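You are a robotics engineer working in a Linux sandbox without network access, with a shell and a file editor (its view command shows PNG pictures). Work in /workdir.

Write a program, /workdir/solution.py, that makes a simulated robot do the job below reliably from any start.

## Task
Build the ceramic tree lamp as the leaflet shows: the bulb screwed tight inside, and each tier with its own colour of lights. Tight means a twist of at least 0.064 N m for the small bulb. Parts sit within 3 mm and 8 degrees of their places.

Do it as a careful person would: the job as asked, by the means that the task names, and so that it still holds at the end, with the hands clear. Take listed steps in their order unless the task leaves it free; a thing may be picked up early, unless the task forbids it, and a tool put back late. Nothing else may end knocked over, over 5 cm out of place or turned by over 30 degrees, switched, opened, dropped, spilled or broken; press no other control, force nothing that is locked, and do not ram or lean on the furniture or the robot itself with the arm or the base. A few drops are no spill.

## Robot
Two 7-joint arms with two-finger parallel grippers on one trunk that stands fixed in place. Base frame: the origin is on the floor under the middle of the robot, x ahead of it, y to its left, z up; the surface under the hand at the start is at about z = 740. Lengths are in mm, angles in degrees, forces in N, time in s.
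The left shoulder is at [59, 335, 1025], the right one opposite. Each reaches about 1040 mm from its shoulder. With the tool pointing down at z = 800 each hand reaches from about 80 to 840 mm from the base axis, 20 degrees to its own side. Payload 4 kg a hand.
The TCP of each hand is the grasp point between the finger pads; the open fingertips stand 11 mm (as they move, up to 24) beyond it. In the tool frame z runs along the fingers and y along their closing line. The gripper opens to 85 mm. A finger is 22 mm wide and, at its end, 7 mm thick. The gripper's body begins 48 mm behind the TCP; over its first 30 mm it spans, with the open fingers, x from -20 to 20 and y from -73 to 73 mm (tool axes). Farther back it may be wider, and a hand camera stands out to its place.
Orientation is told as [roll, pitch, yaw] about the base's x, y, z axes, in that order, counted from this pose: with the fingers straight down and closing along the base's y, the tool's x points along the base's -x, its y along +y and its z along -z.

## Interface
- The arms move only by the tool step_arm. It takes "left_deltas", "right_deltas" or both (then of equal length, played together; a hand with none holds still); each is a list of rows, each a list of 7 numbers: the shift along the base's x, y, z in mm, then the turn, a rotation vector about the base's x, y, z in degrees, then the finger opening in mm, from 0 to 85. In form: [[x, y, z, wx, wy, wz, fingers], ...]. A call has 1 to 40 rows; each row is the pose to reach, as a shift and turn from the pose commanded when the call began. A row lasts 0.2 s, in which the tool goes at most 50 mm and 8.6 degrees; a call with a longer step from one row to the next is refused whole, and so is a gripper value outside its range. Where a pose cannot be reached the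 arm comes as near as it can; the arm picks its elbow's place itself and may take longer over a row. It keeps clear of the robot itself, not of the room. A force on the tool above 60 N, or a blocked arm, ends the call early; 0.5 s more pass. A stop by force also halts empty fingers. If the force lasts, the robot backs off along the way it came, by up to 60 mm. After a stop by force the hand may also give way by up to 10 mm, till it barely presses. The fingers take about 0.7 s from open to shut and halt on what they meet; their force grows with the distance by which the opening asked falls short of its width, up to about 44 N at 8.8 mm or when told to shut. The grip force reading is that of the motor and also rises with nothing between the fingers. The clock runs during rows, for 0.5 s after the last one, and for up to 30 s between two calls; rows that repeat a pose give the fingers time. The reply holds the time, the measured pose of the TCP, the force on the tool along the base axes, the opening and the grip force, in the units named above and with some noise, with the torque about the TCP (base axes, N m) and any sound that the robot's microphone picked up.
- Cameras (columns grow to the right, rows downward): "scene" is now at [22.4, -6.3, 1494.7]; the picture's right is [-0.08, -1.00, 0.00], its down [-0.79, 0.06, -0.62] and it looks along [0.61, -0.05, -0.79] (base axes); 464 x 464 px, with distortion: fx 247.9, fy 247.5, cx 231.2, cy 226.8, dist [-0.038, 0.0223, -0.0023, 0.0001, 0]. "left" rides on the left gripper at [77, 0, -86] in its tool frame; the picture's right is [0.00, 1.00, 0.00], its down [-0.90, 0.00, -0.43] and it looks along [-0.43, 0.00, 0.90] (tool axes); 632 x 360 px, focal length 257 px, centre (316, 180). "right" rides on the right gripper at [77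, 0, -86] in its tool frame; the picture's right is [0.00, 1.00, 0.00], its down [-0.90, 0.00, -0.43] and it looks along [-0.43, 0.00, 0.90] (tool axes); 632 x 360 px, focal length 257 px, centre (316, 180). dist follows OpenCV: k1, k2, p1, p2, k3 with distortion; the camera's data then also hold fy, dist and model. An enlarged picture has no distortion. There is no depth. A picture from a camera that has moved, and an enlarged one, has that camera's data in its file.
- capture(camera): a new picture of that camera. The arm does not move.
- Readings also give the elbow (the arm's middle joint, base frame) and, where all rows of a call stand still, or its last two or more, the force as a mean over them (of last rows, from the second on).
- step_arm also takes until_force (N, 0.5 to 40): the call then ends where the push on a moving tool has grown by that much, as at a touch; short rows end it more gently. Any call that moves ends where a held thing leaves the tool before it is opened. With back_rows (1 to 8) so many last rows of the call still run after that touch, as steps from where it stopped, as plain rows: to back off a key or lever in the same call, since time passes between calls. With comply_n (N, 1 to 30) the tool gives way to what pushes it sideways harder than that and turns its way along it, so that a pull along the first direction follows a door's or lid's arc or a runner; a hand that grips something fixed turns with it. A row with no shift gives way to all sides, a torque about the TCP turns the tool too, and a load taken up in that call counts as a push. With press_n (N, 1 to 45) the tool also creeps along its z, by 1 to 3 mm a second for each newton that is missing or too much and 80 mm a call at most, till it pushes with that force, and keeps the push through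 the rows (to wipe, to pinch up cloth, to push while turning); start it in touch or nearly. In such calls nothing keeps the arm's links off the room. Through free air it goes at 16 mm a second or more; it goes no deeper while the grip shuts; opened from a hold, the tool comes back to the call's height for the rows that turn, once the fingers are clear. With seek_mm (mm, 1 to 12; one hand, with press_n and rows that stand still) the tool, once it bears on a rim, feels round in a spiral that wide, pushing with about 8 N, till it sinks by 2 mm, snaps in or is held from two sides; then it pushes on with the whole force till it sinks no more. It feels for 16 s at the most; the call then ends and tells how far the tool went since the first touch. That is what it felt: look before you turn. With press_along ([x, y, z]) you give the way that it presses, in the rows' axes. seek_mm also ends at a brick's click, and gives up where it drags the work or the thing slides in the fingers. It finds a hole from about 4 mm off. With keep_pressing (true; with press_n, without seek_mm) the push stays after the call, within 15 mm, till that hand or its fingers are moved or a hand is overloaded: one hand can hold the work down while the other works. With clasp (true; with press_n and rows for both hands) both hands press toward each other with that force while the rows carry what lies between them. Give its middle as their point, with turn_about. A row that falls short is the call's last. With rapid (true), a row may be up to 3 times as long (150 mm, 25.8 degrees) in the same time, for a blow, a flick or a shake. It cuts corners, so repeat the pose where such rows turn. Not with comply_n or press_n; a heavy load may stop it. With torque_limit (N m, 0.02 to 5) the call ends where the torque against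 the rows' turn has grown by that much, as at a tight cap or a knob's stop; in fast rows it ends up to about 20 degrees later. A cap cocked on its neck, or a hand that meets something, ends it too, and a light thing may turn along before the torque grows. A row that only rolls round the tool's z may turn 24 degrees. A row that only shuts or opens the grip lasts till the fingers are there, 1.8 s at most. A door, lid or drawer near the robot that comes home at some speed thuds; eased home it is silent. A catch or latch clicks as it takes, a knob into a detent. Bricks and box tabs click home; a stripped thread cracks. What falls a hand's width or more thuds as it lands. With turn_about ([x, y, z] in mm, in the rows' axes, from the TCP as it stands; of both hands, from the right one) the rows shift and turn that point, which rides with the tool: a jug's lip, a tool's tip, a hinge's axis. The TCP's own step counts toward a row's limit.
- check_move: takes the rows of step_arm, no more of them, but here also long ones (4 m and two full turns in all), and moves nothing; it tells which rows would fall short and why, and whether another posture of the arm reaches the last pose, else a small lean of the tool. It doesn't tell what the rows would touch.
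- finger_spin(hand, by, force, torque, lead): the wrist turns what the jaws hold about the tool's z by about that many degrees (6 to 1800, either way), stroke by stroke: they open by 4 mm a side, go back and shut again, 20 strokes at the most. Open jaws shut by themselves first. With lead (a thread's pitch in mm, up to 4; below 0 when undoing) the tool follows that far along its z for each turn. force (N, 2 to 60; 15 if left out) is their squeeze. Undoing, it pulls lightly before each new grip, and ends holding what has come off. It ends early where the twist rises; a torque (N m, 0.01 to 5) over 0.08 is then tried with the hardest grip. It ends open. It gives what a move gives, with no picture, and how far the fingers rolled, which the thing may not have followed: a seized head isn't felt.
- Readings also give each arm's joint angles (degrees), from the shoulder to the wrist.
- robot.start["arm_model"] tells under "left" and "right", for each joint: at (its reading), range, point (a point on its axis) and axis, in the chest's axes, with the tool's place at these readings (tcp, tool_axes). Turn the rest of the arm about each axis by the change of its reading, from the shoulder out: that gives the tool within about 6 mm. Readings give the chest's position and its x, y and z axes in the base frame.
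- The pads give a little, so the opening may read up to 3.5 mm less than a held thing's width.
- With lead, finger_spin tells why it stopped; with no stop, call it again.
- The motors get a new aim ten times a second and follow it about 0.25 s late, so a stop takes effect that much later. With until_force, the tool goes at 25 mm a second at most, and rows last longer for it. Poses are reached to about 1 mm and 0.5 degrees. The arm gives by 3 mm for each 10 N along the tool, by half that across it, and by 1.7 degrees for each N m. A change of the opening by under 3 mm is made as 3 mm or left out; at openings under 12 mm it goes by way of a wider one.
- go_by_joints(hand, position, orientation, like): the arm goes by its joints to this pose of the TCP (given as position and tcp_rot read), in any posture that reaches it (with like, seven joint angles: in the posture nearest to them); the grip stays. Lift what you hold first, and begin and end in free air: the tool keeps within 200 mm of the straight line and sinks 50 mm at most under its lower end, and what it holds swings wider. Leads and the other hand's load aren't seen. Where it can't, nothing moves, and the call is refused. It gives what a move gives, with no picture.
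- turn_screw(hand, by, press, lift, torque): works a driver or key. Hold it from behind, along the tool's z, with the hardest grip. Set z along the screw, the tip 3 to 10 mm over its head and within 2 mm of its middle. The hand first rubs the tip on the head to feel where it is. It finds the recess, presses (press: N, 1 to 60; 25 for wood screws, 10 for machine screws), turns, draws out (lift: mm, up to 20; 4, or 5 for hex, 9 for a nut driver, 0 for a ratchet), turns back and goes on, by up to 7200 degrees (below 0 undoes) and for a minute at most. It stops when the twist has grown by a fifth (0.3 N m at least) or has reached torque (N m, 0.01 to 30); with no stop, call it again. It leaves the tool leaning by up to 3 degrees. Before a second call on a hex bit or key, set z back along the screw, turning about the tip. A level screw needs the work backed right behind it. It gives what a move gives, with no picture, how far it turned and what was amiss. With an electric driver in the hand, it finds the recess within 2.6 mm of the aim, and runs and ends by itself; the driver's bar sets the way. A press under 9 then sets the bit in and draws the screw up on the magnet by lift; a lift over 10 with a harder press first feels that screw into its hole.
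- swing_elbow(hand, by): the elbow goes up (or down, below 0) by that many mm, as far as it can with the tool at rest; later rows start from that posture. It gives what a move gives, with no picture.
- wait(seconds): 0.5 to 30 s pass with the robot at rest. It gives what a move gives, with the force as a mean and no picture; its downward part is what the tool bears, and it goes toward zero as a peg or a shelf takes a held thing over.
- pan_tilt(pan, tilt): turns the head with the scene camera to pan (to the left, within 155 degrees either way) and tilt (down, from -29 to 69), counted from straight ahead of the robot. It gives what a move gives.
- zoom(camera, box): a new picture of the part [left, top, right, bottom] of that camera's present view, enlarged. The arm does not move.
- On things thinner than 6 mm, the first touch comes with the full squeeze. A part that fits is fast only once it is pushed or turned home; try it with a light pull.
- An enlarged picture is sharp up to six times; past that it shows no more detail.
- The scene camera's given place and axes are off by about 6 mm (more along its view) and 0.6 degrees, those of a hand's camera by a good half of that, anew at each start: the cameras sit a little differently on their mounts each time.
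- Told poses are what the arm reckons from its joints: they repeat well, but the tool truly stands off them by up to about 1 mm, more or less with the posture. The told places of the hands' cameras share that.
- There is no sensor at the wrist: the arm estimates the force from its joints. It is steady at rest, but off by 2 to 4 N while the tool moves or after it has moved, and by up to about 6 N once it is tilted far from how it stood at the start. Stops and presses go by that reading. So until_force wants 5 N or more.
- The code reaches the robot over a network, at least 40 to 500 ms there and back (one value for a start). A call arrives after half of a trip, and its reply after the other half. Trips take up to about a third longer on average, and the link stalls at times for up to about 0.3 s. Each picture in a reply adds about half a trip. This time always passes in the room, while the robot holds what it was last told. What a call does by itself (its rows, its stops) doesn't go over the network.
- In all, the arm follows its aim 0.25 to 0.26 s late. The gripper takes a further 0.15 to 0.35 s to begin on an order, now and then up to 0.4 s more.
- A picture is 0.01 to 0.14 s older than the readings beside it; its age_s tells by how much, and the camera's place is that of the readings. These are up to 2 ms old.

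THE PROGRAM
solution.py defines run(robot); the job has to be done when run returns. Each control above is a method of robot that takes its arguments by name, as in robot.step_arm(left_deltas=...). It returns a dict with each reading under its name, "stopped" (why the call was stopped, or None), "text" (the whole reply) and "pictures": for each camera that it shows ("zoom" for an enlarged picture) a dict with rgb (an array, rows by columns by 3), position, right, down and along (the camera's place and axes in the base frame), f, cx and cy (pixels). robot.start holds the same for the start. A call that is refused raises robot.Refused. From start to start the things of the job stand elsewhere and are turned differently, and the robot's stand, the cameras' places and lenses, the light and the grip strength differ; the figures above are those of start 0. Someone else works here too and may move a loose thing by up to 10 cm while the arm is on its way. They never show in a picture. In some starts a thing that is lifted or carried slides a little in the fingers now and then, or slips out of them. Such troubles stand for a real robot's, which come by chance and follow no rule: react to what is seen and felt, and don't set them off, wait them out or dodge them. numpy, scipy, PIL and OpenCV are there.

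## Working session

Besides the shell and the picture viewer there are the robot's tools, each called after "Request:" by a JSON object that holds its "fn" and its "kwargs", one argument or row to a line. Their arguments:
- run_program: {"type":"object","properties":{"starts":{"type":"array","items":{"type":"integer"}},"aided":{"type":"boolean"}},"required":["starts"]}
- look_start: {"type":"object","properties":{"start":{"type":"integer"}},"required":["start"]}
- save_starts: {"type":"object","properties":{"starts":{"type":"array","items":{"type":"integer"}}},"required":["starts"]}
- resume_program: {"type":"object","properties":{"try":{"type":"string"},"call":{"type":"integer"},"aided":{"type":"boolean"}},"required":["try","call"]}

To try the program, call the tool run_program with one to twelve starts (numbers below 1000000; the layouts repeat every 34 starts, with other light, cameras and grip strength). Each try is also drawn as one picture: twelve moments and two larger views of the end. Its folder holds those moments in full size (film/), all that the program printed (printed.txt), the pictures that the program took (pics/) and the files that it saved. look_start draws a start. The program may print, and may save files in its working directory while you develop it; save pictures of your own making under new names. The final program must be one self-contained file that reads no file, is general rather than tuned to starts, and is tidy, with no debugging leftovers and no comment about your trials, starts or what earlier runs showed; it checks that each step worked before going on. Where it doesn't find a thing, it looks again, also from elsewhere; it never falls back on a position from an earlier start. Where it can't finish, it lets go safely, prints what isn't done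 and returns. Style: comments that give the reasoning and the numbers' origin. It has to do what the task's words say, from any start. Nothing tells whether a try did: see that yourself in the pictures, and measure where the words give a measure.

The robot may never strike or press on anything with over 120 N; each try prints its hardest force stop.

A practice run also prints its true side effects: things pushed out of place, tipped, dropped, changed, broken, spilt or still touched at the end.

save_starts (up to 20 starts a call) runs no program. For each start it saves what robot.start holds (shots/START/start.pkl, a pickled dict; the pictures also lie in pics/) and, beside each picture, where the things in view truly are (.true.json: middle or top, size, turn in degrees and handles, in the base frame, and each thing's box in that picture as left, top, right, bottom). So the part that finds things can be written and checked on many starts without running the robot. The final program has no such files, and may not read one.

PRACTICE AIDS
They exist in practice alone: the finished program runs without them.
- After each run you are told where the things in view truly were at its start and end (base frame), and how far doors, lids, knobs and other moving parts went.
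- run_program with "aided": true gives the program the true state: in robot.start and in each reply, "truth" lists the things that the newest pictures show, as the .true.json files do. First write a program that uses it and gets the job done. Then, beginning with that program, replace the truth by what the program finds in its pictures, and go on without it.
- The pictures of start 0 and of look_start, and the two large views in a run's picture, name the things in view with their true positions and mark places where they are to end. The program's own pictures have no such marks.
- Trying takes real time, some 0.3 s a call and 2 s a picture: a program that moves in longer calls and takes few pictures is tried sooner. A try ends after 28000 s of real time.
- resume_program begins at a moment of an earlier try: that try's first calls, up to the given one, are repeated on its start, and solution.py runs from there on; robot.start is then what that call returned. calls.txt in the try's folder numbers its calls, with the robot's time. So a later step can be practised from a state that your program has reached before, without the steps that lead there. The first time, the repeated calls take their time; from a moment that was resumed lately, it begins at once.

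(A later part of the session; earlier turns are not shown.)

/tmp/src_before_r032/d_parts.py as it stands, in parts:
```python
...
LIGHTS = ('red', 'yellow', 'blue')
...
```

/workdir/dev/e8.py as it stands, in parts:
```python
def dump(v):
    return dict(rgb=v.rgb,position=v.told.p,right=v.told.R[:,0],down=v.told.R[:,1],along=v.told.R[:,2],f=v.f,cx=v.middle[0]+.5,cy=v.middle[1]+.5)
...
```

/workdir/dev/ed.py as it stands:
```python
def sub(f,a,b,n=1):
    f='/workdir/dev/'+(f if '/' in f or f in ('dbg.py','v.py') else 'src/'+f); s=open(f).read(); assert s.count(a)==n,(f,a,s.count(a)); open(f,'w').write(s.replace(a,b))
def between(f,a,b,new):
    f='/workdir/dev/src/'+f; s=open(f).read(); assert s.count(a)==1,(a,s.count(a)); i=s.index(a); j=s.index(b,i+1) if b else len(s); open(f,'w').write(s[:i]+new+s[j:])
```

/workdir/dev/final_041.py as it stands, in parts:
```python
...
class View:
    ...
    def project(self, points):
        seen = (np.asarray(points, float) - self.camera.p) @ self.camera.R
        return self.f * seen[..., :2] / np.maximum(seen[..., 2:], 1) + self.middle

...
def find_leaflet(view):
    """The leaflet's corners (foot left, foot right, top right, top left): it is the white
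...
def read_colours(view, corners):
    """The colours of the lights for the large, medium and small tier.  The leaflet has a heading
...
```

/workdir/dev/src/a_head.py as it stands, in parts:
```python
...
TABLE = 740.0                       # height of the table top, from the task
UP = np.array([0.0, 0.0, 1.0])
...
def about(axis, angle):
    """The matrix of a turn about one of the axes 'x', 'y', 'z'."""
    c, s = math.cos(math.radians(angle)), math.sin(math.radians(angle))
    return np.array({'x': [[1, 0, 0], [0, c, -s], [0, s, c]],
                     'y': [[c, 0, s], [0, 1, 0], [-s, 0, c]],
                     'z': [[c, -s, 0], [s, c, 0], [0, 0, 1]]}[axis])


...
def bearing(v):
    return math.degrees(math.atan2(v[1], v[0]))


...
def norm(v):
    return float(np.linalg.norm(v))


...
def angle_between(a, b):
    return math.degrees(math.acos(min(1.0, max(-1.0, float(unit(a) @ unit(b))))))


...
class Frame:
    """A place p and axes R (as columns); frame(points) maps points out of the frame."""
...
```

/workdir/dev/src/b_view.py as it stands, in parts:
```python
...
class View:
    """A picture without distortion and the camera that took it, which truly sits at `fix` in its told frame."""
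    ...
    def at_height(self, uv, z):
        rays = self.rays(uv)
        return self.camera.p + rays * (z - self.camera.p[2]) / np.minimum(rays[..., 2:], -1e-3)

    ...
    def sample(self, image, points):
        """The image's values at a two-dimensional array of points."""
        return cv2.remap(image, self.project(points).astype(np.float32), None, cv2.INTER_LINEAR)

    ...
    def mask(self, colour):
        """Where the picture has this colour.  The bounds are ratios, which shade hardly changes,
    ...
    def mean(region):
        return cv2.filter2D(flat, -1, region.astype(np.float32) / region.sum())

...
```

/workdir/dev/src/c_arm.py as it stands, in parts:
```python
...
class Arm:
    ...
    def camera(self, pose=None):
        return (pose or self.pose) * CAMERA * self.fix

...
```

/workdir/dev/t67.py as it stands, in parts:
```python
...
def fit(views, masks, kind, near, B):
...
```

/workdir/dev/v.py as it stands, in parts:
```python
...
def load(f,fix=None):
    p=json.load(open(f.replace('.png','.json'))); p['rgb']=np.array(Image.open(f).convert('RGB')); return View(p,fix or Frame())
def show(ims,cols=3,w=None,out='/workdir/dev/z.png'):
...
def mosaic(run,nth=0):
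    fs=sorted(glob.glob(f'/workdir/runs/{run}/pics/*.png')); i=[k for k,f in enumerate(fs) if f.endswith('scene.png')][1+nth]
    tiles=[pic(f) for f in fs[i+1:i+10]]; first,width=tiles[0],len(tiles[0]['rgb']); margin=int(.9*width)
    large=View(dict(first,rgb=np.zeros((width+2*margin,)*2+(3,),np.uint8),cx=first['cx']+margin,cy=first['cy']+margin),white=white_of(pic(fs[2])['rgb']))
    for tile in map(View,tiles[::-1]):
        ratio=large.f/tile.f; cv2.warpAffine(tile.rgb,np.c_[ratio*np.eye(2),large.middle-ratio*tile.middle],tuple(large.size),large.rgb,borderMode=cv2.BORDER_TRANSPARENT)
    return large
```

Request:
{"fn": "run_program", "kwargs": {
  "starts": [434,435,436,437,438,439,440,441,442,443,444,445]
}}

```text
start 434: the program ran to its end; ended at 1240 s after 651 calls; force stops 0; side effects: none; picture: runs/041_start434/film.png
truly, at the start (base frame, mm): lamp base middle [683.0, -52.0, 763.0], turned -130.0 degrees; large tree tier middle [845.0, 56.0, 770.0], turned -117.0 degrees; red twist light middle [839.0, 237.0, 758.0], turned 2.0 degrees; red twist light middle [651.0, -218.0, 758.0], turned -41.0 degrees; red twist light middle [560.0, 47.0, 765.0], turned -134.0 degrees; red twist light middle [664.0, 241.0, 758.0], turned -36.0 degrees; medium tree tier middle [573.0, -159.0, 769.0], turned -127.0 degrees; yellow twist light middle [445.0, 26.0, 758.0], turned 46.0 degrees; yellow twist light middle [538.0, 99.0, 758.0], turned 137.0 degrees; yellow twist light middle [530.0, -295.0, 758.0], turned 104.0 degrees; yellow twist light middle [890.0, 183.0, 758.0], turned 139.0 degrees; small tree tier middle [406.0, -140.0, 768.0], turned -135.0 degrees; blue twist light middle [571.0, 146.0, 758.0], turned 74.0 degrees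; blue twist light middle [415.0, -20.0, 758.0], turned -1.0 degrees; blue twist light middle [725.0, 226.0, 758.0], turned -50.0 degrees; blue twist light middle [363.0, -88.0, 758.0], turned -134.0 degrees
truly, at the end (base frame, mm): lamp base middle [681.0, -53.0, 763.0], turned -132.0 degrees; large tree tier middle [681.0, -53.0, 804.0], turned -132.0 degrees; red twist light middle [727.0, -1.0, 801.0], turned 77.0 degrees; red twist light middle [634.0, -105.0, 801.0], turned -26.0 degrees; red twist light middle [732.0, -100.0, 801.0], turned -13.0 degrees; red twist light middle [629.0, -6.0, 801.0], turned -62.0 degrees; medium tree tier middle [680.0, -53.0, 851.0], turned -132.0 degrees; yellow twist light middle [628.0, -55.0, 849.0], turned 0.0 degrees; yellow twist light middle [677.0, -1.0, 849.0], turned 45.0 degrees; yellow twist light middle [732.0, -50.0, 849.0], turned 75.0 degrees; small tree tier middle [680.0, -53.0, 896.0], turned -132.0 degrees; blue twist light middle [654.0, -29.0, 895.0], turned 163.0 degrees; blue twist light middle [656.0, -79.0, 895.0], turned 0.0 degrees; blue twist light middle [706.0, -77.0, 895.0], turned -105.0 degrees; blue twist light middle [704.0, -26.0, 895.0], turned -177.0 degrees; tree tip middle [679.0, -53.0, 933.0], turned -132.0 degrees
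Trying again: the bulb is not where it was.
Trying again: the medium tier has slipped out.
The lamp is built.

start 435: the program ran to its end; ended at 936 s after 483 calls; force stops 0; side effects: none; picture: runs/041_start435/film.png
truly, at the start (base frame, mm): lamp base middle [520.0, 255.0, 763.0], turned -90.0 degrees; large tree tier middle [555.0, 433.0, 770.0], turned -69.0 degrees; red twist light middle [315.0, 404.0, 758.0], turned -76.0 degrees; red twist light middle [543.0, 166.0, 758.0], turned -94.0 degrees; red twist light middle [322.0, 501.0, 758.0], turned -3.0 degrees; red twist light middle [341.0, 545.0, 758.0], turned -156.0 degrees; medium tree tier middle [539.0, 68.0, 769.0], turned -96.0 degrees; yellow twist light middle [321.0, 470.0, 758.0], turned -158.0 degrees; yellow twist light middle [305.0, 138.0, 758.0], turned 103.0 degrees; yellow twist light middle [494.0, -52.0, 758.0], turned -10.0 degrees; yellow twist light middle [440.0, 563.0, 758.0], turned -28.0 degrees; small tree tier middle [395.0, -7.0, 768.0], turned -83.0 degrees; blue twist light middle [303.0, 313.0, 758.0], turned -56.0 degrees; blue twist light middle [625.0, 265.0, 758.0], turned 92.0 degrees; blue twist light middle [448.0, 118.0, 758.0], turned 6.0 degrees; blue twist light middle [314.0, 195.0, 758.0], turned 164.0 degrees
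truly, at the end (base frame, mm): lamp base middle [521.0, 254.0, 763.0], turned -92.0 degrees; large tree tier middle [520.0, 254.0, 804.0], turned -92.0 degrees; red twist light middle [523.0, 324.0, 801.0], turned -14.0 degrees; red twist light middle [517.0, 184.0, 801.0], turned -92.0 degrees; red twist light middle [590.0, 251.0, 801.0], turned -32.0 degrees; red twist light middle [450.0, 257.0, 801.0], turned -173.0 degrees; medium tree tier middle [520.0, 254.0, 851.0], turned -92.0 degrees; yellow twist light middle [558.0, 290.0, 849.0], turned -147.0 degrees; yellow twist light middle [485.0, 293.0, 849.0], turned 89.0 degrees; yellow twist light middle [555.0, 216.0, 849.0], turned -13.0 degrees; yellow twist light middle [482.0, 219.0, 849.0], turned -11.0 degrees; small tree tier middle [519.0, 255.0, 896.0], turned -92.0 degrees; blue twist light middle [483.0, 256.0, 895.0], turned 76.0 degrees; blue twist light middle [521.0, 291.0, 895.0], turned -177.0 degrees; blue twist light middle [555.0, 253.0, 895.0], turned 23.0 degrees; blue twist light middle [518.0, 219.0, 895.0], turned 73.0 degrees
The lamp is built.

start 436: the program ran to its end; ended at 1175 s after 610 calls; force stops 0; side effects: none; picture: runs/041_start436/film.png
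truly, at the start (base frame, mm): lamp base middle [668.0, -83.0, 763.0], turned -137.0 degrees; large tree tier middle [808.0, 23.0, 770.0], turned -130.0 degrees; red twist light middle [740.0, 244.0, 758.0], turned 105.0 degrees; red twist light middle [386.0, -163.0, 758.0], turned -101.0 degrees; red twist light middle [427.0, -17.0, 758.0], turned -66.0 degrees; red twist light middle [749.0, -148.0, 758.0], turned 179.0 degrees; medium tree tier middle [534.0, -202.0, 769.0], turned -133.0 degrees; yellow twist light middle [676.0, 207.0, 758.0], turned -78.0 degrees; yellow twist light middle [323.0, -205.0, 758.0], turned -116.0 degrees; yellow twist light middle [327.0, -131.0, 758.0], turned -172.0 degrees; yellow twist light middle [773.0, 225.0, 758.0], turned 30.0 degrees; small tree tier middle [419.0, -266.0, 768.0], turned 44.0 degrees; blue twist light middle [503.0, 60.0, 758.0], turned -59.0 degrees; blue twist light middle [620.0, -1.0, 758.0], turned 32.0 degrees; blue twist light middle [680.0, -195.0, 758.0], turned -144.0 degrees; blue twist light middle [708.0, -176.0, 758.0], turned 160.0 degrees
truly, at the end (base frame, mm): lamp base middle [668.0, -83.0, 763.0], turned -165.0 degrees; large tree tier middle [668.0, -82.0, 804.0], turned -165.0 degrees; red twist light middle [736.0, -65.0, 801.0], turned -164.0 degrees; red twist light middle [600.0, -100.0, 801.0], turned -56.0 degrees; red twist light middle [650.0, -15.0, 801.0], turned -85.0 degrees; red twist light middle [685.0, -150.0, 801.0], turned 164.0 degrees; medium tree tier middle [668.0, -82.0, 851.0], turned -165.0 degrees; yellow twist light middle [622.0, -56.0, 849.0], turned -87.0 degrees; yellow twist light middle [712.0, -108.0, 849.0], turned 2.0 degrees; yellow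 twist light middle [642.0, -126.0, 849.0], turned -145.0 degrees; yellow twist light middle [694.0, -37.0, 849.0], turned -120.0 degrees; small tree tier middle [668.0, -82.0, 896.0], turned 15.0 degrees; blue twist light middle [677.0, -116.0, 895.0], turned -89.0 degrees; blue twist light middle [634.0, -91.0, 895.0], turned 77.0 degrees; blue twist light middle [659.0, -47.0, 895.0], turned 65.0 degrees; blue twist light middle [703.0, -73.0, 895.0], turned 165.0 degrees
Trying again: something has been moved near the bulb.
The lamp is built.

start 437: the program ran to its end; ended at 1143 s after 539 calls; force stops 0; side effects: none; picture: runs/041_start437/film.png
truly, at the start (base frame, mm): lamp base middle [554.0, -166.0, 763.0], turned -128.0 degrees; large tree tier middle [739.0, -40.0, 770.0], turned 56.0 degrees; red twist light middle [632.0, 175.0, 758.0], turned -87.0 degrees; red twist light middle [664.0, 157.0, 758.0], turned -118.0 degrees; medium tree tier middle [487.0, -340.0, 769.0], turned 50.0 degrees; yellow twist light middle [364.0, -82.0, 758.0], turned 11.0 degrees; yellow twist light middle [831.0, 31.0, 758.0], turned -22.0 degrees; yellow twist light middle [422.0, -3.0, 758.0], turned -84.0 degrees; yellow twist light middle [605.0, 132.0, 758.0], turned -19.0 degrees; small tree tier middle [309.0, -307.0, 768.0], turned -101.0 degrees; blue twist light middle [535.0, 106.0, 758.0], turned 141.0 degrees; blue twist light middle [421.0, -81.0, 765.0], turned -135.0 degrees; blue twist light middle [460.0, 18.0, 758.0], turned 50.0 degrees; blue twist light middle [619.0, -93.0, 758.0], turned 40.0 degrees; tree tip middle [689.0, 102.0, 761.0], turned -135.0 degrees; star middle [368.0, -165.0, 774.0], turned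 -135.0 degrees
truly, at the end (base frame, mm): lamp base middle [553.0, -164.0, 763.0], turned -132.0 degrees; large tree tier middle [553.0, -164.0, 804.0], turned 49.0 degrees; red twist light middle [501.0, -118.0, 801.0], turned -87.0 degrees; red twist light middle [507.0, -216.0, 801.0], turned 158.0 degrees; red twist light middle [606.0, -211.0, 801.0], turned -31.0 degrees; medium tree tier middle [553.0, -165.0, 851.0], turned 49.0 degrees; yellow twist light middle [605.0, -161.0, 849.0], turned -72.0 degrees; yellow twist light middle [502.0, -168.0, 849.0], turned -127.0 degrees; yellow twist light middle [557.0, -217.0, 849.0], turned 39.0 degrees; small tree tier middle [553.0, -165.0, 896.0], turned -131.0 degrees; blue twist light middle [580.0, -189.0, 895.0], turned 109.0 degrees; blue twist light middle [530.0, -192.0, 895.0], turned -118.0 degrees; blue twist light middle [576.0, -138.0, 895.0], turned 142.0 degrees; blue twist light middle [526.0, -141.0, 895.0], turned 128.0 degrees; tree tip middle [552.0, -165.0, 933.0], turned -131.0 degrees; star middle [552.0, -166.0, 970.0], turned -132.0 degrees
Trying again: something has been moved near the yellow light.
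The lamp is built.

start 438: the program ran to its end; ended at 898 s after 489 calls; force stops 0; side effects: none; picture: runs/041_start438/film.png
truly, at the start (base frame, mm): lamp base middle [604.0, -210.0, 763.0], turned -135.0 degrees; large tree tier middle [743.0, -87.0, 770.0], turned 63.0 degrees; red twist light middle [676.0, 41.0, 758.0], turned -36.0 degrees; red twist light middle [381.0, -122.0, 758.0], turned -141.0 degrees; red twist light middle [433.0, -73.0, 758.0], turned 179.0 degrees; red twist light middle [621.0, -323.0, 758.0], turned 76.0 degrees; medium tree tier middle [484.0, -381.0, 769.0], turned 180.0 degrees; yellow twist light middle [544.0, 46.0, 758.0], turned 34.0 degrees; yellow twist light middle [477.0, -230.0, 758.0], turned -167.0 degrees; yellow twist light middle [393.0, -306.0, 758.0], turned 136.0 degrees; yellow twist light middle [446.0, -255.0, 758.0], turned 15.0 degrees; small tree tier middle [313.0, -331.0, 768.0], turned -135.0 degrees; blue twist light middle [485.0, -13.0, 758.0], turned -14.0 degrees; blue twist light middle [517.0, 14.0, 758.0], turned -136.0 degrees; tree tip middle [631.0, 80.0, 761.0], turned 137.0 degrees; star middle [368.0, -236.0, 774.0], turned -135.0 degrees
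truly, at the end (base frame, mm): lamp base middle [604.0, -210.0, 763.0], turned -147.0 degrees; large tree tier middle [603.0, -210.0, 804.0], turned 34.0 degrees; red twist light middle [545.0, -248.0, 801.0], turned -19.0 degrees; red twist light middle [564.0, -151.0, 801.0], turned -157.0 degrees; red twist light middle [642.0, -268.0, 801.0], turned 150.0 degrees; red twist light middle [661.0, -171.0, 801.0], turned 59.0 degrees; medium tree tier middle [603.0, -210.0, 851.0], turned -146.0 degrees; yellow twist light middle [654.0, -220.0, 849.0], turned 18.0 degrees; yellow twist light middle [593.0, -261.0, 849.0], turned 118.0 degrees; yellow twist light middle [613.0, -159.0, 849.0], turned 56.0 degrees; yellow twist light middle [552.0, -199.0, 849.0], turned 15.0 degrees; small tree tier middle [603.0, -210.0, 896.0], turned -146.0 degrees; blue twist light middle [584.0, -180.0, 895.0], turned -59.0 degrees; blue twist light middle [633.0, -190.0, 895.0], turned -91.0 degrees; tree tip middle [603.0, -210.0, 933.0], turned 124.0 degrees; star middle [603.0, -210.0, 970.0], turned -146.0 degrees
The lamp is built.

start 439: the program ran to its end; ended at 935 s after 489 calls; force stops 0; side effects: none; picture: runs/041_start439/film.png
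truly, at the start (base frame, mm): lamp base middle [654.0, -223.0, 763.0], turned -135.0 degrees; large tree tier middle [849.0, -96.0, 770.0], turned -142.0 degrees; red twist light middle [488.0, -103.0, 758.0], turned -108.0 degrees; red twist light middle [696.0, -107.0, 758.0], turned -26.0 degrees; red twist light middle [753.0, -255.0, 758.0], turned -43.0 degrees; red twist light middle [801.0, 31.0, 758.0], turned -115.0 degrees; medium tree tier middle [532.0, -339.0, 769.0], turned 49.0 degrees; yellow twist light middle [813.0, -231.0, 758.0], turned -132.0 degrees; yellow twist light middle [416.0, -329.0, 758.0], turned 40.0 degrees; yellow twist light middle [759.0, -28.0, 758.0], turned 132.0 degrees; yellow twist light middle [591.0, 12.0, 758.0], turned -132.0 degrees; small tree tier middle [351.0, -279.0, 768.0], turned 143.0 degrees; blue twist light middle [464.0, -123.0, 758.0], turned 11.0 degrees; blue twist light middle [729.0, -312.0, 758.0], turned 117.0 degrees; blue twist light middle [511.0, -71.0, 758.0], turned -150.0 degrees; blue twist light middle [627.0, -425.0, 758.0], turned -74.0 degrees
truly, at the end (base frame, mm): lamp base middle [652.0, -223.0, 763.0], turned -138.0 degrees; large tree tier middle [652.0, -223.0, 804.0], turned -138.0 degrees; red twist light middle [703.0, -177.0, 801.0], turned -50.0 degrees; red twist light middle [699.0, -276.0, 801.0], turned -87.0 degrees; red twist light middle [605.0, -172.0, 801.0], turned -160.0 degrees; medium tree tier middle [651.0, -224.0, 851.0], turned 42.0 degrees; yellow twist light middle [703.0, -227.0, 849.0], turned 38.0 degrees; yellow twist light middle [654.0, -172.0, 849.0], turned 13.0 degrees; yellow twist light middle [648.0, -276.0, 849.0], turned 165.0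 degrees; small tree tier middle [651.0, -224.0, 896.0], turned 133.0 degrees; blue twist light middle [676.0, -250.0, 895.0], turned 12.0 degrees; blue twist light middle [627.0, -198.0, 895.0], turned 115.0 degrees; blue twist light middle [625.0, -248.0, 895.0], turned 120.0 degrees; blue twist light middle [677.0, -200.0, 895.0], turned -29.0 degrees; tree tip middle [651.0, -224.0, 933.0], turned -137.0 degrees; star middle [651.0, -224.0, 970.0], turned -138.0 degrees
The lamp is built.

start 440: the program ran to its end; ended at 933 s after 541 calls; force stops 0; side effects: none; picture: runs/041_start440/film.png
truly, at the start (base frame, mm): lamp base middle [683.0, -189.0, 763.0], turned -140.0 degrees; large tree tier middle [844.0, -92.0, 770.0], turned -129.0 degrees; red twist light middle [667.0, 95.0, 758.0], turned 27.0 degrees; red twist light middle [516.0, -74.0, 758.0], turned 59.0 degrees; red twist light middle [487.0, -95.0, 758.0], turned -91.0 degrees; red twist light middle [929.0, 3.0, 758.0], turned 110.0 degrees; medium tree tier middle [573.0, -301.0, 769.0], turned -127.0 degrees; yellow twist light middle [751.0, 107.0, 758.0], turned 62.0 degrees; yellow twist light middle [532.0, -46.0, 758.0], turned -65.0 degrees; yellow twist light middle [426.0, -346.0, 758.0], turned -15.0 degrees; yellow twist light middle [595.0, 24.0, 758.0], turned 137.0 degrees; small tree tier middle [366.0, -291.0, 768.0], turned -142.0 degrees; blue twist light middle [588.0, -56.0, 765.0], turned -135.0 degrees; blue twist light middle [515.0, -382.0, 758.0], turned -6.0 degrees; blue twist light middle [639.0, 52.0, 758.0], turned 168.0 degrees; blue twist light middle [471.0, -334.0, 758.0], turned -85.0 degrees
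truly, at the end (base frame, mm): lamp base middle [683.0, -186.0, 763.0], turned -146.0 degrees; large tree tier middle [683.0, -186.0, 804.0], turned 125.0 degrees; red twist light middle [723.0, -243.0, 801.0], turned -33.0 degrees; red twist light middle [625.0, -225.0, 801.0], turned 165.0 degrees; red twist light middle [643.0, -129.0, 801.0], turned -90.0 degrees; red twist light middle [740.0, -146.0, 801.0], turned 63.0 degrees; medium tree tier middle [682.0, -186.0, 851.0], turned -145.0 degrees; yellow twist light middle [734.0, -195.0, 849.0], turned 15.0 degrees; yellow twist light middle [673.0, -237.0, 849.0], turned 40.0 degrees; yellow twist light middle [631.0, -177.0, 849.0], turned -30.0 degrees; yellow twist light middle [691.0, -135.0, 849.0], turned 47.0 degrees; small tree tier middle [683.0, -186.0, 896.0], turned -145.0 degrees; blue twist light middle [654.0, -206.0, 895.0], turned -134.0 degrees; blue twist light middle [712.0, -165.0, 895.0], turned 22.0 degrees; blue twist light middle [662.0, -157.0, 895.0], turned -28.0 degrees; blue twist light middle [703.0, -215.0, 895.0], turned -142.0 degrees
Trying again: something has been moved near the small tier.
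The lamp is built.

start 441: the program ran to its end; ended at 1236 s after 591 calls; force stops 0; side effects: none; picture: runs/041_start441/film.png
truly, at the start (base frame, mm): lamp base middle [669.0, -80.0, 763.0], turned 65.0 degrees; large tree tier middle [789.0, 71.0, 770.0], turned -55.0 degrees; red twist light middle [676.0, 294.0, 758.0], turned 9.0 degrees; red twist light middle [650.0, 224.0, 758.0], turned -111.0 degrees; red twist light middle [496.0, -104.0, 758.0], turned 143.0 degrees; medium tree tier middle [514.0, -226.0, 769.0], turned -137.0 degrees; yellow twist light middle [591.0, 237.0, 758.0], turned -29.0 degrees; yellow twist light middle [340.0, -25.0, 758.0], turned -173.0 degrees; yellow twist light middle [397.0, -233.0, 758.0], turned -38.0 degrees; yellow twist light middle [624.0, 54.0, 758.0], turned -169.0 degrees; small tree tier middle [326.0, -180.0, 768.0], turned -38.0 degrees; blue twist light middle [679.0, 180.0, 758.0], turned 17.0 degrees; blue twist light middle [462.0, 87.0, 758.0], turned 30.0 degrees; blue twist light middle [708.0, 272.0, 758.0], turned 16.0 degrees; tree tip middle [729.0, 213.0, 761.0], turned -127.0 degrees; star middle [403.0, -59.0, 774.0], turned -135.0 degrees
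truly, at the end (base frame, mm): lamp base middle [668.0, -81.0, 763.0], turned 63.0 degrees; large tree tier middle [668.0, -81.0, 804.0], turned -27.0 degrees; red twist light middle [700.0, -19.0, 801.0], turned 117.0 degrees; red twist light middle [731.0, -113.0, 801.0], turned -50.0 degrees; red twist light middle [606.0, -49.0, 801.0], turned 147.0 degrees; medium tree tier middle [669.0, -81.0, 851.0], turned -117.0 degrees; yellow twist light middle [718.0, -65.0, 849.0], turned -43.0 degrees; yellow twist light middle [653.0, -31.0, 849.0], turned -51.0 degrees; yellow twist light middle [620.0, -97.0, 849.0], turned 169.0 degrees; small tree tier middle [669.0, -80.0, 896.0], turned -27.0 degrees; blue twist light middle [701.0, -96.0, 895.0], turned -58.0 degrees; blue twist light middle [653.0, -112.0, 895.0], turned 134.0 degrees; blue twist light middle [685.0, -48.0, 895.0], turned 30.0 degrees; tree tip middle [669.0, -79.0, 933.0], turned -117.0 degrees; star middle [669.0, -79.0, 970.0], turned 63.0 degrees; small bulb middle [668.0, -81.0, 800.0], turned -64.0 degrees
The lamp is built.

start 442: the program ran to its end; ended at 1074 s after 566 calls; force stops 0; side effects: none; picture: runs/041_start442/film.png
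truly, at the start (base frame, mm): lamp base middle [698.0, -122.0, 763.0], turned -134.0 degrees; large tree tier middle [857.0, 6.0, 770.0], turned 5.0 degrees; red twist light middle [422.0, -84.0, 758.0], turned 122.0 degrees; red twist light middle [637.0, -239.0, 758.0], turned -33.0 degrees; red twist light middle [756.0, 132.0, 758.0], turned -130.0 degrees; red twist light middle [805.0, 167.0, 758.0], turned 35.0 degrees; medium tree tier middle [573.0, -322.0, 769.0], turned 138.0 degrees; yellow twist light middle [783.0, -202.0, 758.0], turned -106.0 degrees; yellow twist light middle [704.0, -246.0, 758.0], turned -66.0 degrees; yellow twist light middle [366.0, -132.0, 758.0], turned 110.0 degrees; yellow twist light middle [513.0, -232.0, 758.0], turned 171.0 degrees; small tree tier middle [385.0, -220.0, 768.0], turned 39.0 degrees; blue twist light middle [588.0, 15.0, 765.0], turned -135.0 degrees; blue twist light middle [450.0, -327.0, 758.0], turned -145.0 degrees; blue twist light middle [611.0, -174.0, 758.0], turned -149.0 degrees; blue twist light middle [568.0, -184.0, 758.0], turned -42.0 degrees
truly, at the end (base frame, mm): lamp base middle [699.0, -120.0, 763.0], turned -144.0 degrees; large tree tier middle [698.0, -120.0, 804.0], turned -54.0 degrees; red twist light middle [657.0, -63.0, 801.0], turned 121.0 degrees; red twist light middle [642.0, -161.0, 801.0], turned -32.0 degrees; red twist light middle [739.0, -176.0, 801.0], turned -57.0 degrees; red twist light middle [755.0, -79.0, 801.0], turned 2.0 degrees; medium tree tier middle [698.0, -120.0, 851.0], turned 125.0 degrees; yellow twist light middle [750.0, -128.0, 849.0], turned -108.0 degrees; yellow twist light middle [707.0, -68.0, 849.0], turned -36.0 degrees;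 yellow twist light middle [647.0, -111.0, 849.0], turned 137.0 degrees; small tree tier middle [698.0, -120.0, 896.0], turned 125.0 degrees; blue twist light middle [718.0, -149.0, 895.0], turned 154.0 degrees; blue twist light middle [727.0, -99.0, 895.0], turned -120.0 degrees; blue twist light middle [677.0, -90.0, 895.0], turned 77.0 degrees; tree tip middle [697.0, -119.0, 933.0], turned -145.0 degrees; star middle [697.0, -119.0, 970.0], turned -144.0 degrees
The lamp is built.

start 443: the program ran to its end; ended at 1148 s after 535 calls; force stops 0; side effects: none; picture: runs/041_start443/film.png
truly, at the start (base frame, mm): lamp base middle [721.0, -227.0, 763.0], turned -39.0 degrees; large tree tier middle [865.0, -80.0, 770.0], turned 42.0 degrees; red twist light middle [694.0, 72.0, 758.0], turned -16.0 degrees; red twist light middle [508.0, -63.0, 758.0], turned 168.0 degrees; red twist light middle [455.0, -136.0, 758.0], turned -176.0 degrees; red twist light middle [627.0, -176.0, 758.0], turned -147.0 degrees; medium tree tier middle [556.0, -350.0, 769.0], turned 148.0 degrees; yellow twist light middle [546.0, -18.0, 758.0], turned 104.0 degrees; yellow twist light middle [392.0, -179.0, 758.0], turned -74.0 degrees; yellow twist light middle [585.0, -8.0, 758.0], turned -23.0 degrees; yellow twist light middle [616.0, -258.0, 758.0], turned 114.0 degrees; small tree tier middle [358.0, -308.0, 768.0], turned -134.0 degrees; blue twist light middle [689.0, 124.0, 758.0], turned 21.0 degrees; blue twist light middle [331.0, -238.0, 758.0], turned 65.0 degrees; blue twist light middle [754.0, 106.0, 758.0], turned -158.0 degrees; blue twist light middle [494.0, -430.0, 758.0], turned 144.0 degrees
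truly, at the end (base frame, mm): lamp base middle [719.0, -223.0, 763.0], turned -47.0 degrees; large tree tier middle [719.0, -223.0, 804.0], turned 43.0 degrees; red twist light middle [770.0, -175.0, 801.0], turned -16.0 degrees; red twist light middle [668.0, -270.0, 801.0], turned 178.0 degrees; red twist light middle [766.0, -274.0, 801.0], turned -176.0 degrees; red twist light middle [671.0, -171.0, 801.0], turned -178.0 degrees; medium tree tier middle [718.0, -222.0, 851.0], turned 133.0 degrees; yellow twist light middle [720.0, -170.0, 849.0], turned 163.0 degrees; yellow twist light middle [667.0, -220.0, 849.0], turned -72.0 degrees; yellow twist light middle [717.0, -274.0, 849.0], turned -64.0 degrees; yellow twist light middle [770.0, -224.0, 849.0], turned 132.0 degrees; small tree tier middle [718.0, -221.0, 896.0], turned -47.0 degrees; blue twist light middle [743.0, -247.0, 895.0], turned -26.0 degrees; blue twist light middle [694.0, -195.0, 895.0], turned -176.0 degrees; blue twist light middle [745.0, -197.0, 895.0], turned -140.0 degrees; tree tip middle [718.0, -221.0, 933.0], turned -137.0 degrees
The lamp is built.

start 444: the program ran to its end; ended at 1122 s after 564 calls; force stops 0; side effects: none; picture: runs/041_start444/film.png
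truly, at the start (base frame, mm): lamp base middle [689.0, -187.0, 763.0], turned -135.0 degrees; large tree tier middle [852.0, -88.0, 770.0], turned -134.0 degrees; red twist light middle [775.0, 142.0, 758.0], turned 101.0 degrees; red twist light middle [474.0, -91.0, 758.0], turned 55.0 degrees; red twist light middle [352.0, -287.0, 758.0], turned 6.0 degrees; red twist light middle [807.0, -198.0, 758.0], turned -80.0 degrees; medium tree tier middle [573.0, -301.0, 769.0], turned -127.0 degrees; yellow twist light middle [729.0, -287.0, 758.0], turned 75.0 degrees; yellow twist light middle [624.0, 49.0, 758.0], turned 87.0 degrees; yellow twist light middle [587.0, -173.0, 758.0], turned 114.0 degrees; yellow twist light middle [540.0, -28.0, 758.0], turned 155.0 degrees; small tree tier middle [433.0, -356.0, 768.0], turned -64.0 degrees; blue twist light middle [577.0, 11.0, 758.0], turned -101.0 degrees; blue twist light middle [366.0, -223.0, 758.0], turned -53.0 degrees; blue twist light middle [428.0, -247.0, 758.0], turned 85.0 degrees; blue twist light middle [389.0, -203.0, 758.0], turned -74.0 degrees
truly, at the end (base frame, mm): lamp base middle [688.0, -189.0, 763.0], turned -137.0 degrees; large tree tier middle [688.0, -188.0, 804.0], turned -138.0 degrees; red twist light middle [661.0, -213.0, 895.0], turned 71.0 degrees; red twist light middle [712.0, -214.0, 895.0], turned -17.0 degrees; red twist light middle [663.0, -162.0, 895.0], turned 123.0 degrees; red twist light middle [807.0, -198.0, 758.0], turned -80.0 degrees; medium tree tier middle [688.0, -188.0, 851.0], turned -137.0 degrees; yellow twist light middle [690.0, -136.0, 849.0], turned 92.0 degrees; yellow twist light middle [636.0, -186.0, 849.0], turned 105.0 degrees;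 yellow twist light middle [740.0, -190.0, 849.0], turned 152.0 degrees; yellow twist light middle [686.0, -240.0, 849.0], turned -161.0 degrees; small tree tier middle [687.0, -188.0, 896.0], turned -47.0 degrees; blue twist light middle [641.0, -136.0, 801.0], turned -162.0 degrees; blue twist light middle [740.0, -141.0, 801.0], turned 175.0 degrees; blue twist light middle [636.0, -235.0, 801.0], turned 85.0 degrees; blue twist light middle [735.0, -240.0, 801.0], turned -119.0 degrees
Trying again: no hand can bring the red light to its place.
Trying again: no hand can bring the red light to its place.
Trying again: no hand can bring the red light to its place.
Trying again: no hand can bring the red light to its place.
Trying again: no hand can bring the red light to its place.
Trying again: no hand can bring the red light to its place.
Trying again: no hand can bring the red light to its place.
Trying again: no hand can bring the red light to its place.
Trying again: no hand can bring the red light to its place.
Given up: no hand can bring the red light to its place.  Not on the lamp: red light, tip, star.

start 445: the program ran to its end; ended at 1105 s after 585 calls; force stops 0; side effects: none; picture: runs/041_start445/film.png
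truly, at the start (base frame, mm): lamp base middle [715.0, -133.0, 763.0], turned -142.0 degrees; large tree tier middle [859.0, 0.0, 770.0], turned 25.0 degrees; red twist light middle [477.0, -42.0, 758.0], turned -88.0 degrees; red twist light middle [602.0, 93.0, 758.0], turned -167.0 degrees; red twist light middle [512.0, 3.0, 758.0], turned -106.0 degrees; red twist light middle [654.0, 156.0, 758.0], turned 10.0 degrees; medium tree tier middle [594.0, -248.0, 769.0], turned -141.0 degrees; yellow twist light middle [540.0, 20.0, 758.0], turned -53.0 degrees; yellow twist light middle [651.0, -42.0, 758.0], turned 141.0 degrees; yellow twist light middle [411.0, -89.0, 758.0], turned 109.0 degrees; yellow twist light middle [747.0, 123.0, 758.0], turned 158.0 degrees; small tree tier middle [407.0, -225.0, 768.0], turned -47.0 degrees; blue twist light middle [715.0, 144.0, 758.0], turned -122.0 degrees; blue twist light middle [395.0, -141.0, 758.0], turned 51.0 degrees; blue twist light middle [744.0, 223.0, 758.0], turned 12.0 degrees; blue twist light middle [528.0, -107.0, 765.0], turned -135.0 degrees
truly, at the end (base frame, mm): lamp base middle [714.0, -131.0, 763.0], turned -145.0 degrees; large tree tier middle [714.0, -131.0, 804.0], turned -54.0 degrees; red twist light middle [657.0, -172.0, 801.0], turned -27.0 degrees; red twist light middle [673.0, -74.0, 801.0], turned -166.0 degrees; red twist light middle [754.0, -188.0, 801.0], turned -120.0 degrees; red twist light middle [771.0, -90.0, 801.0], turned 59.0 degrees; medium tree tier middle [714.0, -131.0, 851.0], turned -55.0 degrees; yellow twist light middle [765.0, -140.0, 849.0], turned -26.0 degrees; yellow twist light middle [663.0, -122.0, 849.0], turned -8.0 degrees; yellow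 twist light middle [704.0, -183.0, 849.0], turned 3.0 degrees; yellow twist light middle [723.0, -80.0, 849.0], turned -171.0 degrees; small tree tier middle [714.0, -132.0, 896.0], turned -56.0 degrees; blue twist light middle [734.0, -162.0, 895.0], turned 165.0 degrees; blue twist light middle [684.0, -152.0, 895.0], turned -9.0 degrees; blue twist light middle [744.0, -112.0, 895.0], turned -1.0 degrees; blue twist light middle [694.0, -102.0, 895.0], turned -44.0 degrees
The lamp is built.
```

```bash
cd /workdir; ls runs/041_start444 runs/041_start444/film; ls runs/041_start444/pics | head -30; cd dev; python3 - <<'E'
from v import *
v=mosaic('041_start444'); c=find_leaflet(v); print(c, read_colours(v,c), v.white)
im=v.rgb.copy(); cv2.polylines(im,[v.project(c).astype(np.int32)],True,(255,0,255),2)
show([im],1,1100)
E
```

```text
runs/041_start444:
calls.txt
film
film.png
pics
printed.txt
solution.py

runs/041_start444/film:
00_0s.png
01_42s.png
02_92s.png
03_139s.png
04_221s.png
05_358s.png
06_470s.png
07_661s.png
08_896s.png
09_972s.png
10_1047s.png
11_1122s.png
000_left.json
000_left.png
000_right.json
000_right.png
000_scene.json
000_scene.png
014_scene.json
014_scene.png
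015_zoom.json
015_zoom.png
016_zoom.json
016_zoom.png
017_zoom.json
017_zoom.png
018_zoom.json
018_zoom.png
019_zoom.json
019_zoom.png
020_zoom.json
020_zoom.png
021_zoom.json
021_zoom.png
022_zoom.json
022_zoom.png
023_zoom.json
023_zoom.png
028_zoom.json
028_zoom.png
032_zoom.json
032_zoom.png
[[ 952.96 -158.63  740.  ]
 [ 657.35 -458.12  740.  ]
 [ 652.72 -537.1  1056.64]
 [ 948.34 -237.29 1055.36]] ('blue', 'yellow', 'red') [0.96 1.   0.99]
```

View /workdir/dev/z.png

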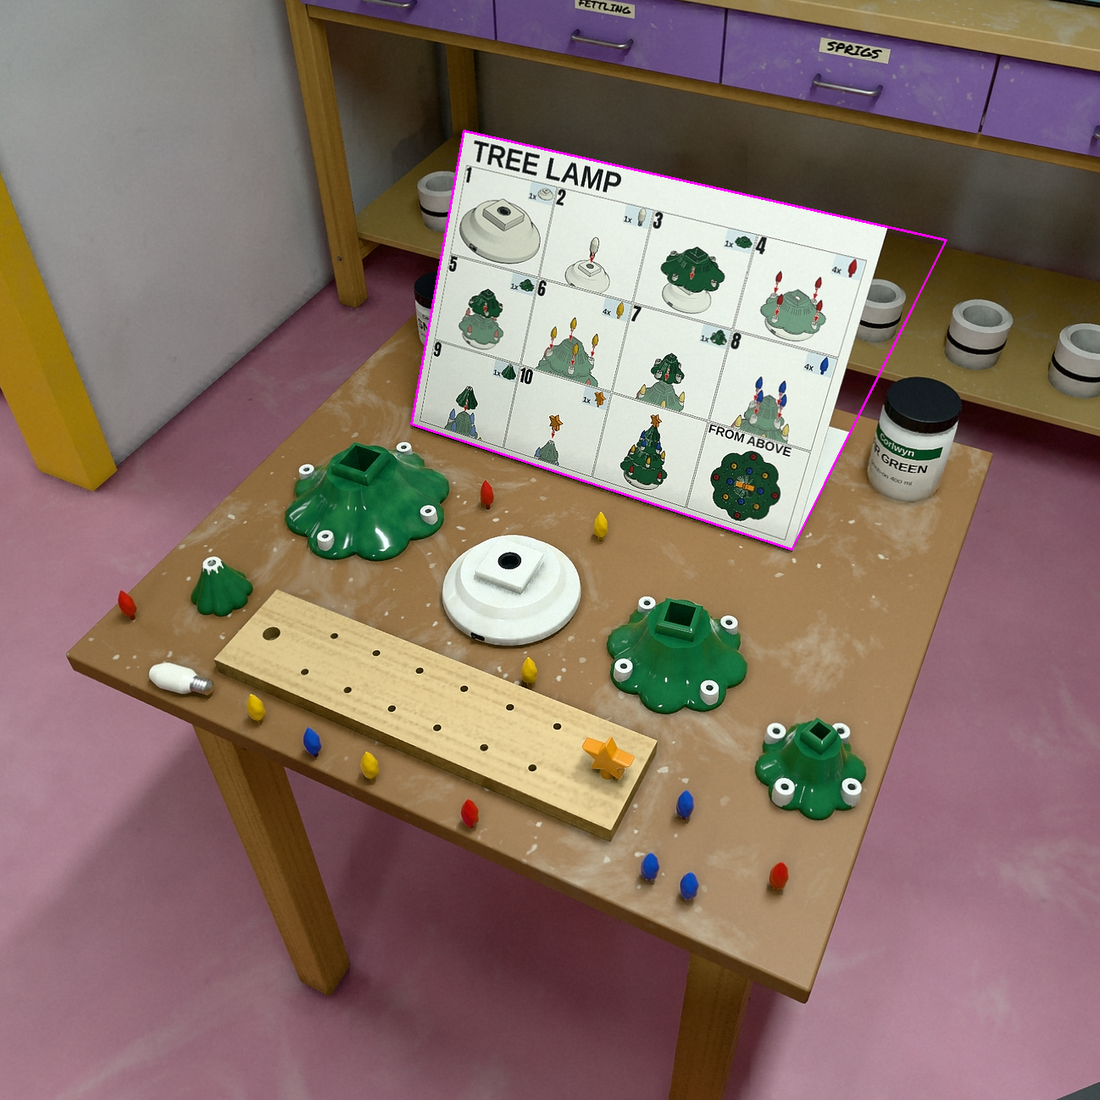

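```bash
cd /workdir/dev; sed -n '/def take_in_fixtures/,/def clear_the_view/p' src/g_bench.py | head -75; cat > t91.py <<'E'
from v import *
import os
out={}
for d in sorted(glob.glob('/workdir/runs/0[1-4]*_start*')):
    run=os.path.basename(d); s=run.split('start')[1]
    if s in out or run<'021': continue
    try: v=mosaic(run)
    except Exception as e: continue
    if v.size[0]<1000: continue
    os.makedirs('/tmp/mos',exist_ok=True)
    pickle.dump((v.rgb,v.f,v.middle,v.camera.p,v.camera.R,v.white),open(f'/tmp/mos/{run}.pkl','wb')); out[s]=run
print(len(out))
E
python3 t91.py; sed -n '/^class View/,/def project/p' src/b_view.py
```

```text
112
class View:
    """A picture without distortion and the camera that took it, which truly sits at `fix` in its told frame."""

    def __init__(self, picture, fix=Frame(), white=1.0):
        self.rgb, self.white = np.asarray(picture['rgb']), white
        self.size = np.array(self.rgb.shape[1::-1])
        self.told = Frame(picture['position'], np.array([picture[k] for k in ('right', 'down', 'along')]).T)
        self.camera = self.told * fix
        self.f = float(picture['f'])
        self.middle = np.array([picture['cx'], picture['cy']]) - 0.5        # pixel 0 spans 0 to 1
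        self.hidden = np.zeros(self.rgb.shape[:2], np.uint8)                # what the hand covers

    def project(self, points):
```

```bash
cd /workdir/dev; grep -n "find_leaflet\|read_colours\|backdrop" src/*.py | cut -c1-160; sed -n '/    def take_in_fixtures/,+26p' src/g_bench.py; sed -n '/    def take_stock/,+32p' src/g_bench.py; cat > mos.py <<'E'
from v import *
import os
def mosaics():
    for f in sorted(glob.glob('/tmp/mos/*.pkl')):
        rgb,fo,m,p,R,w=pickle.load(open(f,'rb'))
        yield os.path.basename(f)[:-4],View(dict(rgb=rgb,f=fo,cx=m[0]+.5,cy=m[1]+.5,position=p,right=R[:,0],down=R[:,1],along=R[:,2]),white=w)
def dims(c):
    a,u=c[1]-c[0],c[3]-c[0]
    return np.array([norm(a),norm(c[2]-c[3]),norm(u),norm(c[2]-c[1]),angle_between(a,u)-90,angle_between(u,UP)])
E
cat > t92.py <<'E'
from mos import *
rows={}
for run,v in mosaics():
    c=find_leaflet(v)
    if c is None: print(run,None); continue
    rows[run]=dims(c)
D=np.array(list(rows.values())); print(np.percentile(D,[0,2,10,50,90,98,100],axis=0))
med=np.median(D,0)
for r,d in rows.items():
    if abs(d[4])>2 or np.abs(d-med)[:4].max()>20: print(r,d)
E
python3 t92.py
```

```text
src/e_find.py:14:def find_leaflet(view):
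src/e_find.py:47:def read_colours(view, corners):
src/g_bench.py:20:        self.backdrop = np.zeros((0, 3))    # points of the leaflet and of what stands behind it
src/g_bench.py:26:        return np.vstack([self.backdrop, self.hazard, *skins])
src/g_bench.py:118:        tray, sheet = find_tray(view, self.centre), find_leaflet(view)
src/g_bench.py:123:        self.colours = read_colours(view, sheet)
src/g_bench.py:127:        self.backdrop = np.vstack([skin_of([np.vstack([sheet, sheet + 10 * rear.R[:, 1]])], 12),
    def take_stock(self, aside):
        """Finds all things, with the head turned to the table or by `aside` past it, and calibrates the cameras."""
        self.link.call('pan_tilt', pan=bearing(self.centre) + aside,
                       tilt=math.degrees(math.atan2(HEAD_HEIGHT - TABLE - 60, norm(self.centre[:2]))))
        self.head_fix = Frame()
        view = self.overview()
        self.take_in(view)
        self.calibrate(min(self.arms, key=lambda arm: abs(norm(arm.shoulder - self.tray.pose.p) - 500)))
        self.calibrate_head(view)
        self.take_in(view)
        feet = np.vstack([self.leaflet[:2], *self.tray.pieces, *(thing.pose.p for thing in self.loose)])
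        self.table = ConvexHull(feet[:, :2]).equations

    def take_in(self, view):
        """Takes all things from the head's picture."""
        tray, sheet = find_tray(view, self.centre), find_leaflet(view)
        if tray is None or sheet is None:
            raise Trouble('the tray or the leaflet is not in sight')
        self.tray = Thing('tray', tray)
        self.wood = view.tint(plane_grid(tray, 36, 3)) / view.white      # a colour card for the hands' cameras
        self.colours = read_colours(view, sheet)
        rear = standing(sheet[:2].mean(0), bearing(sheet[1] - sheet[0]))
        self.leaflet = np.vstack([sheet, sheet[:2] + 300 * rear.R[:, 1]])    # it stands like a tent
        # Jars stand behind the leaflet's line, partly hidden: that whole end of the table is kept clear of.
        self.backdrop = np.vstack([skin_of([np.vstack([sheet, sheet + 10 * rear.R[:, 1]])], 12),
                                   rear(skin_of([block(-380, 380, 50, 200, 0, 130)], 20))])
        self.loose = []
        self.survey(view)

    def calibrate_head(self, view):
        """The head's camera may be 20 off at the table; the tray, as the hand measured it, sets it right."""
        rough = find_tray(view, self.centre)
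        holes = [(find_hole(view, standing(rough(hole)), TRAY_HOLE, 5), self.tray.pose(hole)) for hole in TRAY_HOLES]
029_start342 None
[[412.91 412.9  294.91 294.64 -10.5   14.03]
 [414.9  414.9  296.27 296.4   -0.41  29.05]
 [417.38 417.38 297.99 298.46  -0.23  29.37]
 [422.83 422.83 302.24 302.67   0.08  29.99]
 [429.46 429.47 306.37 305.95   0.38  30.6 ]
 [431.73 431.72 311.4  310.41   0.58  31.1 ]
 [438.69 438.69 325.06 326.38   1.58  31.88]]
029_start372 [419.58 419.54 313.25 313.02  -8.24  16.03]
041_start444 [420.81 421.05 325.06 326.38 -10.5   14.03]
```

```bash
cd /workdir/dev; cat > e78.py <<'E'
from ed import *
between('e_find.py','def find_leaflet(view):','def read_colours(view, corners):','''def find_leaflet(view):
    """The leaflet's corners (foot left, foot right, top right, top left), or None.  It is the white patch with
    the most green drawn on it.  Its stand and other white things may touch it in the picture, so of the patch's
    straight edges those four are taken that best make a sheet of 420 by 300 which leans back by 30 degrees."""
    def sheet_from(edges):
        (top, _), *rest, (foot, _) = sorted(edges, key=lambda edge: edge[1][1])
        left, right = (line for line, _ in sorted(rest, key=lambda edge: edge[1][0]))
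        uv = np.cross([foot, foot, top, top], [left, right, right, left])
        if np.abs(uv[:, 2]).min() < 0.3:                # edges that are nearly parallel make no corner
            return math.inf, None
        uv = uv[:, :2] / uv[:, 2:]
        feet, rays = view.at_height(uv[:2], TABLE), view.rays(uv)
        sheet = Frame(feet.mean(0), about('z', bearing(feet[1] - feet[0])) @ about('x', -30))
        corners = view.camera.p + rays * ((sheet.p - view.camera.p) @ sheet.R[:, 1] / (rays @ sheet.R[:, 1]))[:, None]
        return np.abs(corners - sheet([(-210, 0, 0), (210, 0, 0), (210, 0, 300), (-210, 0, 300)])).max(), corners

    white, green = view.mask('white'), view.mask('green')
    outlines, _ = cv2.findContours(white, cv2.RETR_EXTERNAL, cv2.CHAIN_APPROX_NONE)
    outlines = [o for o in outlines if cv2.contourArea(o) > 0.02 * white.size]
    if not outlines:
        return None
    points = max(outlines, key=lambda o: green[cv2.drawContours(0 * white, [o], 0, 1, cv2.FILLED) > 0].sum())
    points, edges = np.c_[points[:, 0], np.ones(len(points))], []
    while len(edges) < 8 and len(points) > 80:          # the longest straight runs
        lines = np.cross(points[::10], np.roll(points, -60, 0)[::10])
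        lines /= np.maximum(np.hypot(*lines[:, :2].T), 1e-9)[:, None]
        on = np.abs(lines @ points.T) < 2.5
        run = points[on[on.sum(1).argmax()], :2]
        du, dv, u, v = cv2.fitLine(run.astype(np.float32), cv2.DIST_HUBER, 0, 0.01, 0.01)[:, 0]
        line = np.array([dv, -du, du * v - dv * u])
        edges.append((line, run.mean(0)))
        points = points[np.abs(points @ line) > 8]
    amiss, corners = min(map(sheet_from, itertools.combinations(edges, 4)), key=lambda fit: fit[0], default=(math.inf, None))
    globals()['AMISS'] = amiss  #D
    return corners if amiss < 25 else None


''')
E
cp -r src /tmp/src_041; python3 e78.py; sed -n '/^def read_colours/,+2p' src/e_find.py | head -4; cat > t92.py <<'E'
from mos import *
import v as V
rows={}
def amounts(view,corners):
    def amount(colour, step):
        row, column = divmod(step - 1, 4)
        across, down = np.meshgrid(0.02 + 0.24 * (column + np.linspace(0.1, 0.98, 80)), 0.105 + 0.29 * (row + np.linspace(0, 0.6, 50)))
        points = corners[3] + across[..., None] * (corners[2] - corners[3]) + down[..., None] * (corners[0] - corners[3])
        return int(view.sample(masks[colour], points).sum())
    masks = {colour: view.mask(colour) for colour in LIGHTS}
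    return [amount(c,s) for s in (4,6,8) for c in LIGHTS]
for run,v in mosaics():
    c=find_leaflet(v)
    if c is None: print(run,None,V.__dict__.get('AMISS')); continue
    rows[run]=np.r_[dims(c),V.AMISS,amounts(v,c)]
    if read_colours(v,c)!=LIGHTS: print(run,read_colours(v,c))
D=np.array(list(rows.values())); np.set_printoptions(precision=0); print(np.percentile(D,[0,2,10,50,90,98,100],axis=0))
for r,d in rows.items():
    if d[6]>16: print(r,d)
E
python3 t92.py
```

```text
def read_colours(view, corners):
    """The colours of the lights for the large, medium and small tier.  The leaflet has a heading
    and three rows of four steps; steps 4, 6 and 8 show the new lights in their upper half."""
[[413. 413. 295. 295.  -1.  30.   0.  75.   0.   0.   0.  49.   0.   0.   0. 117.]
 [415. 413. 296. 296.  -0.  30.   1.  79.   0.   0.   0.  56.   0.   0.   0. 122.]
 [417. 417. 298. 298.  -0.  30.   1.  87.   0.   0.   0.  60.   0.   1.   0. 127.]
 [423. 423. 302. 302.   0.  30.   3. 103.   0.   0.   2.  74.   0.   2.   0. 140.]
 [429. 430. 306. 306.   0.  30.   6. 119.   0.   0.   3.  89.   0.   4.   0. 154.]
 [432. 433. 308. 309.   1.  30.   8. 125.   0.   0.   4.  95.   0.   6.   0. 161.]
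 [439. 440. 312. 311.   1.  30.  11. 131.   0.   0.   5.  95.   0.   7.   0. 162.]]
```

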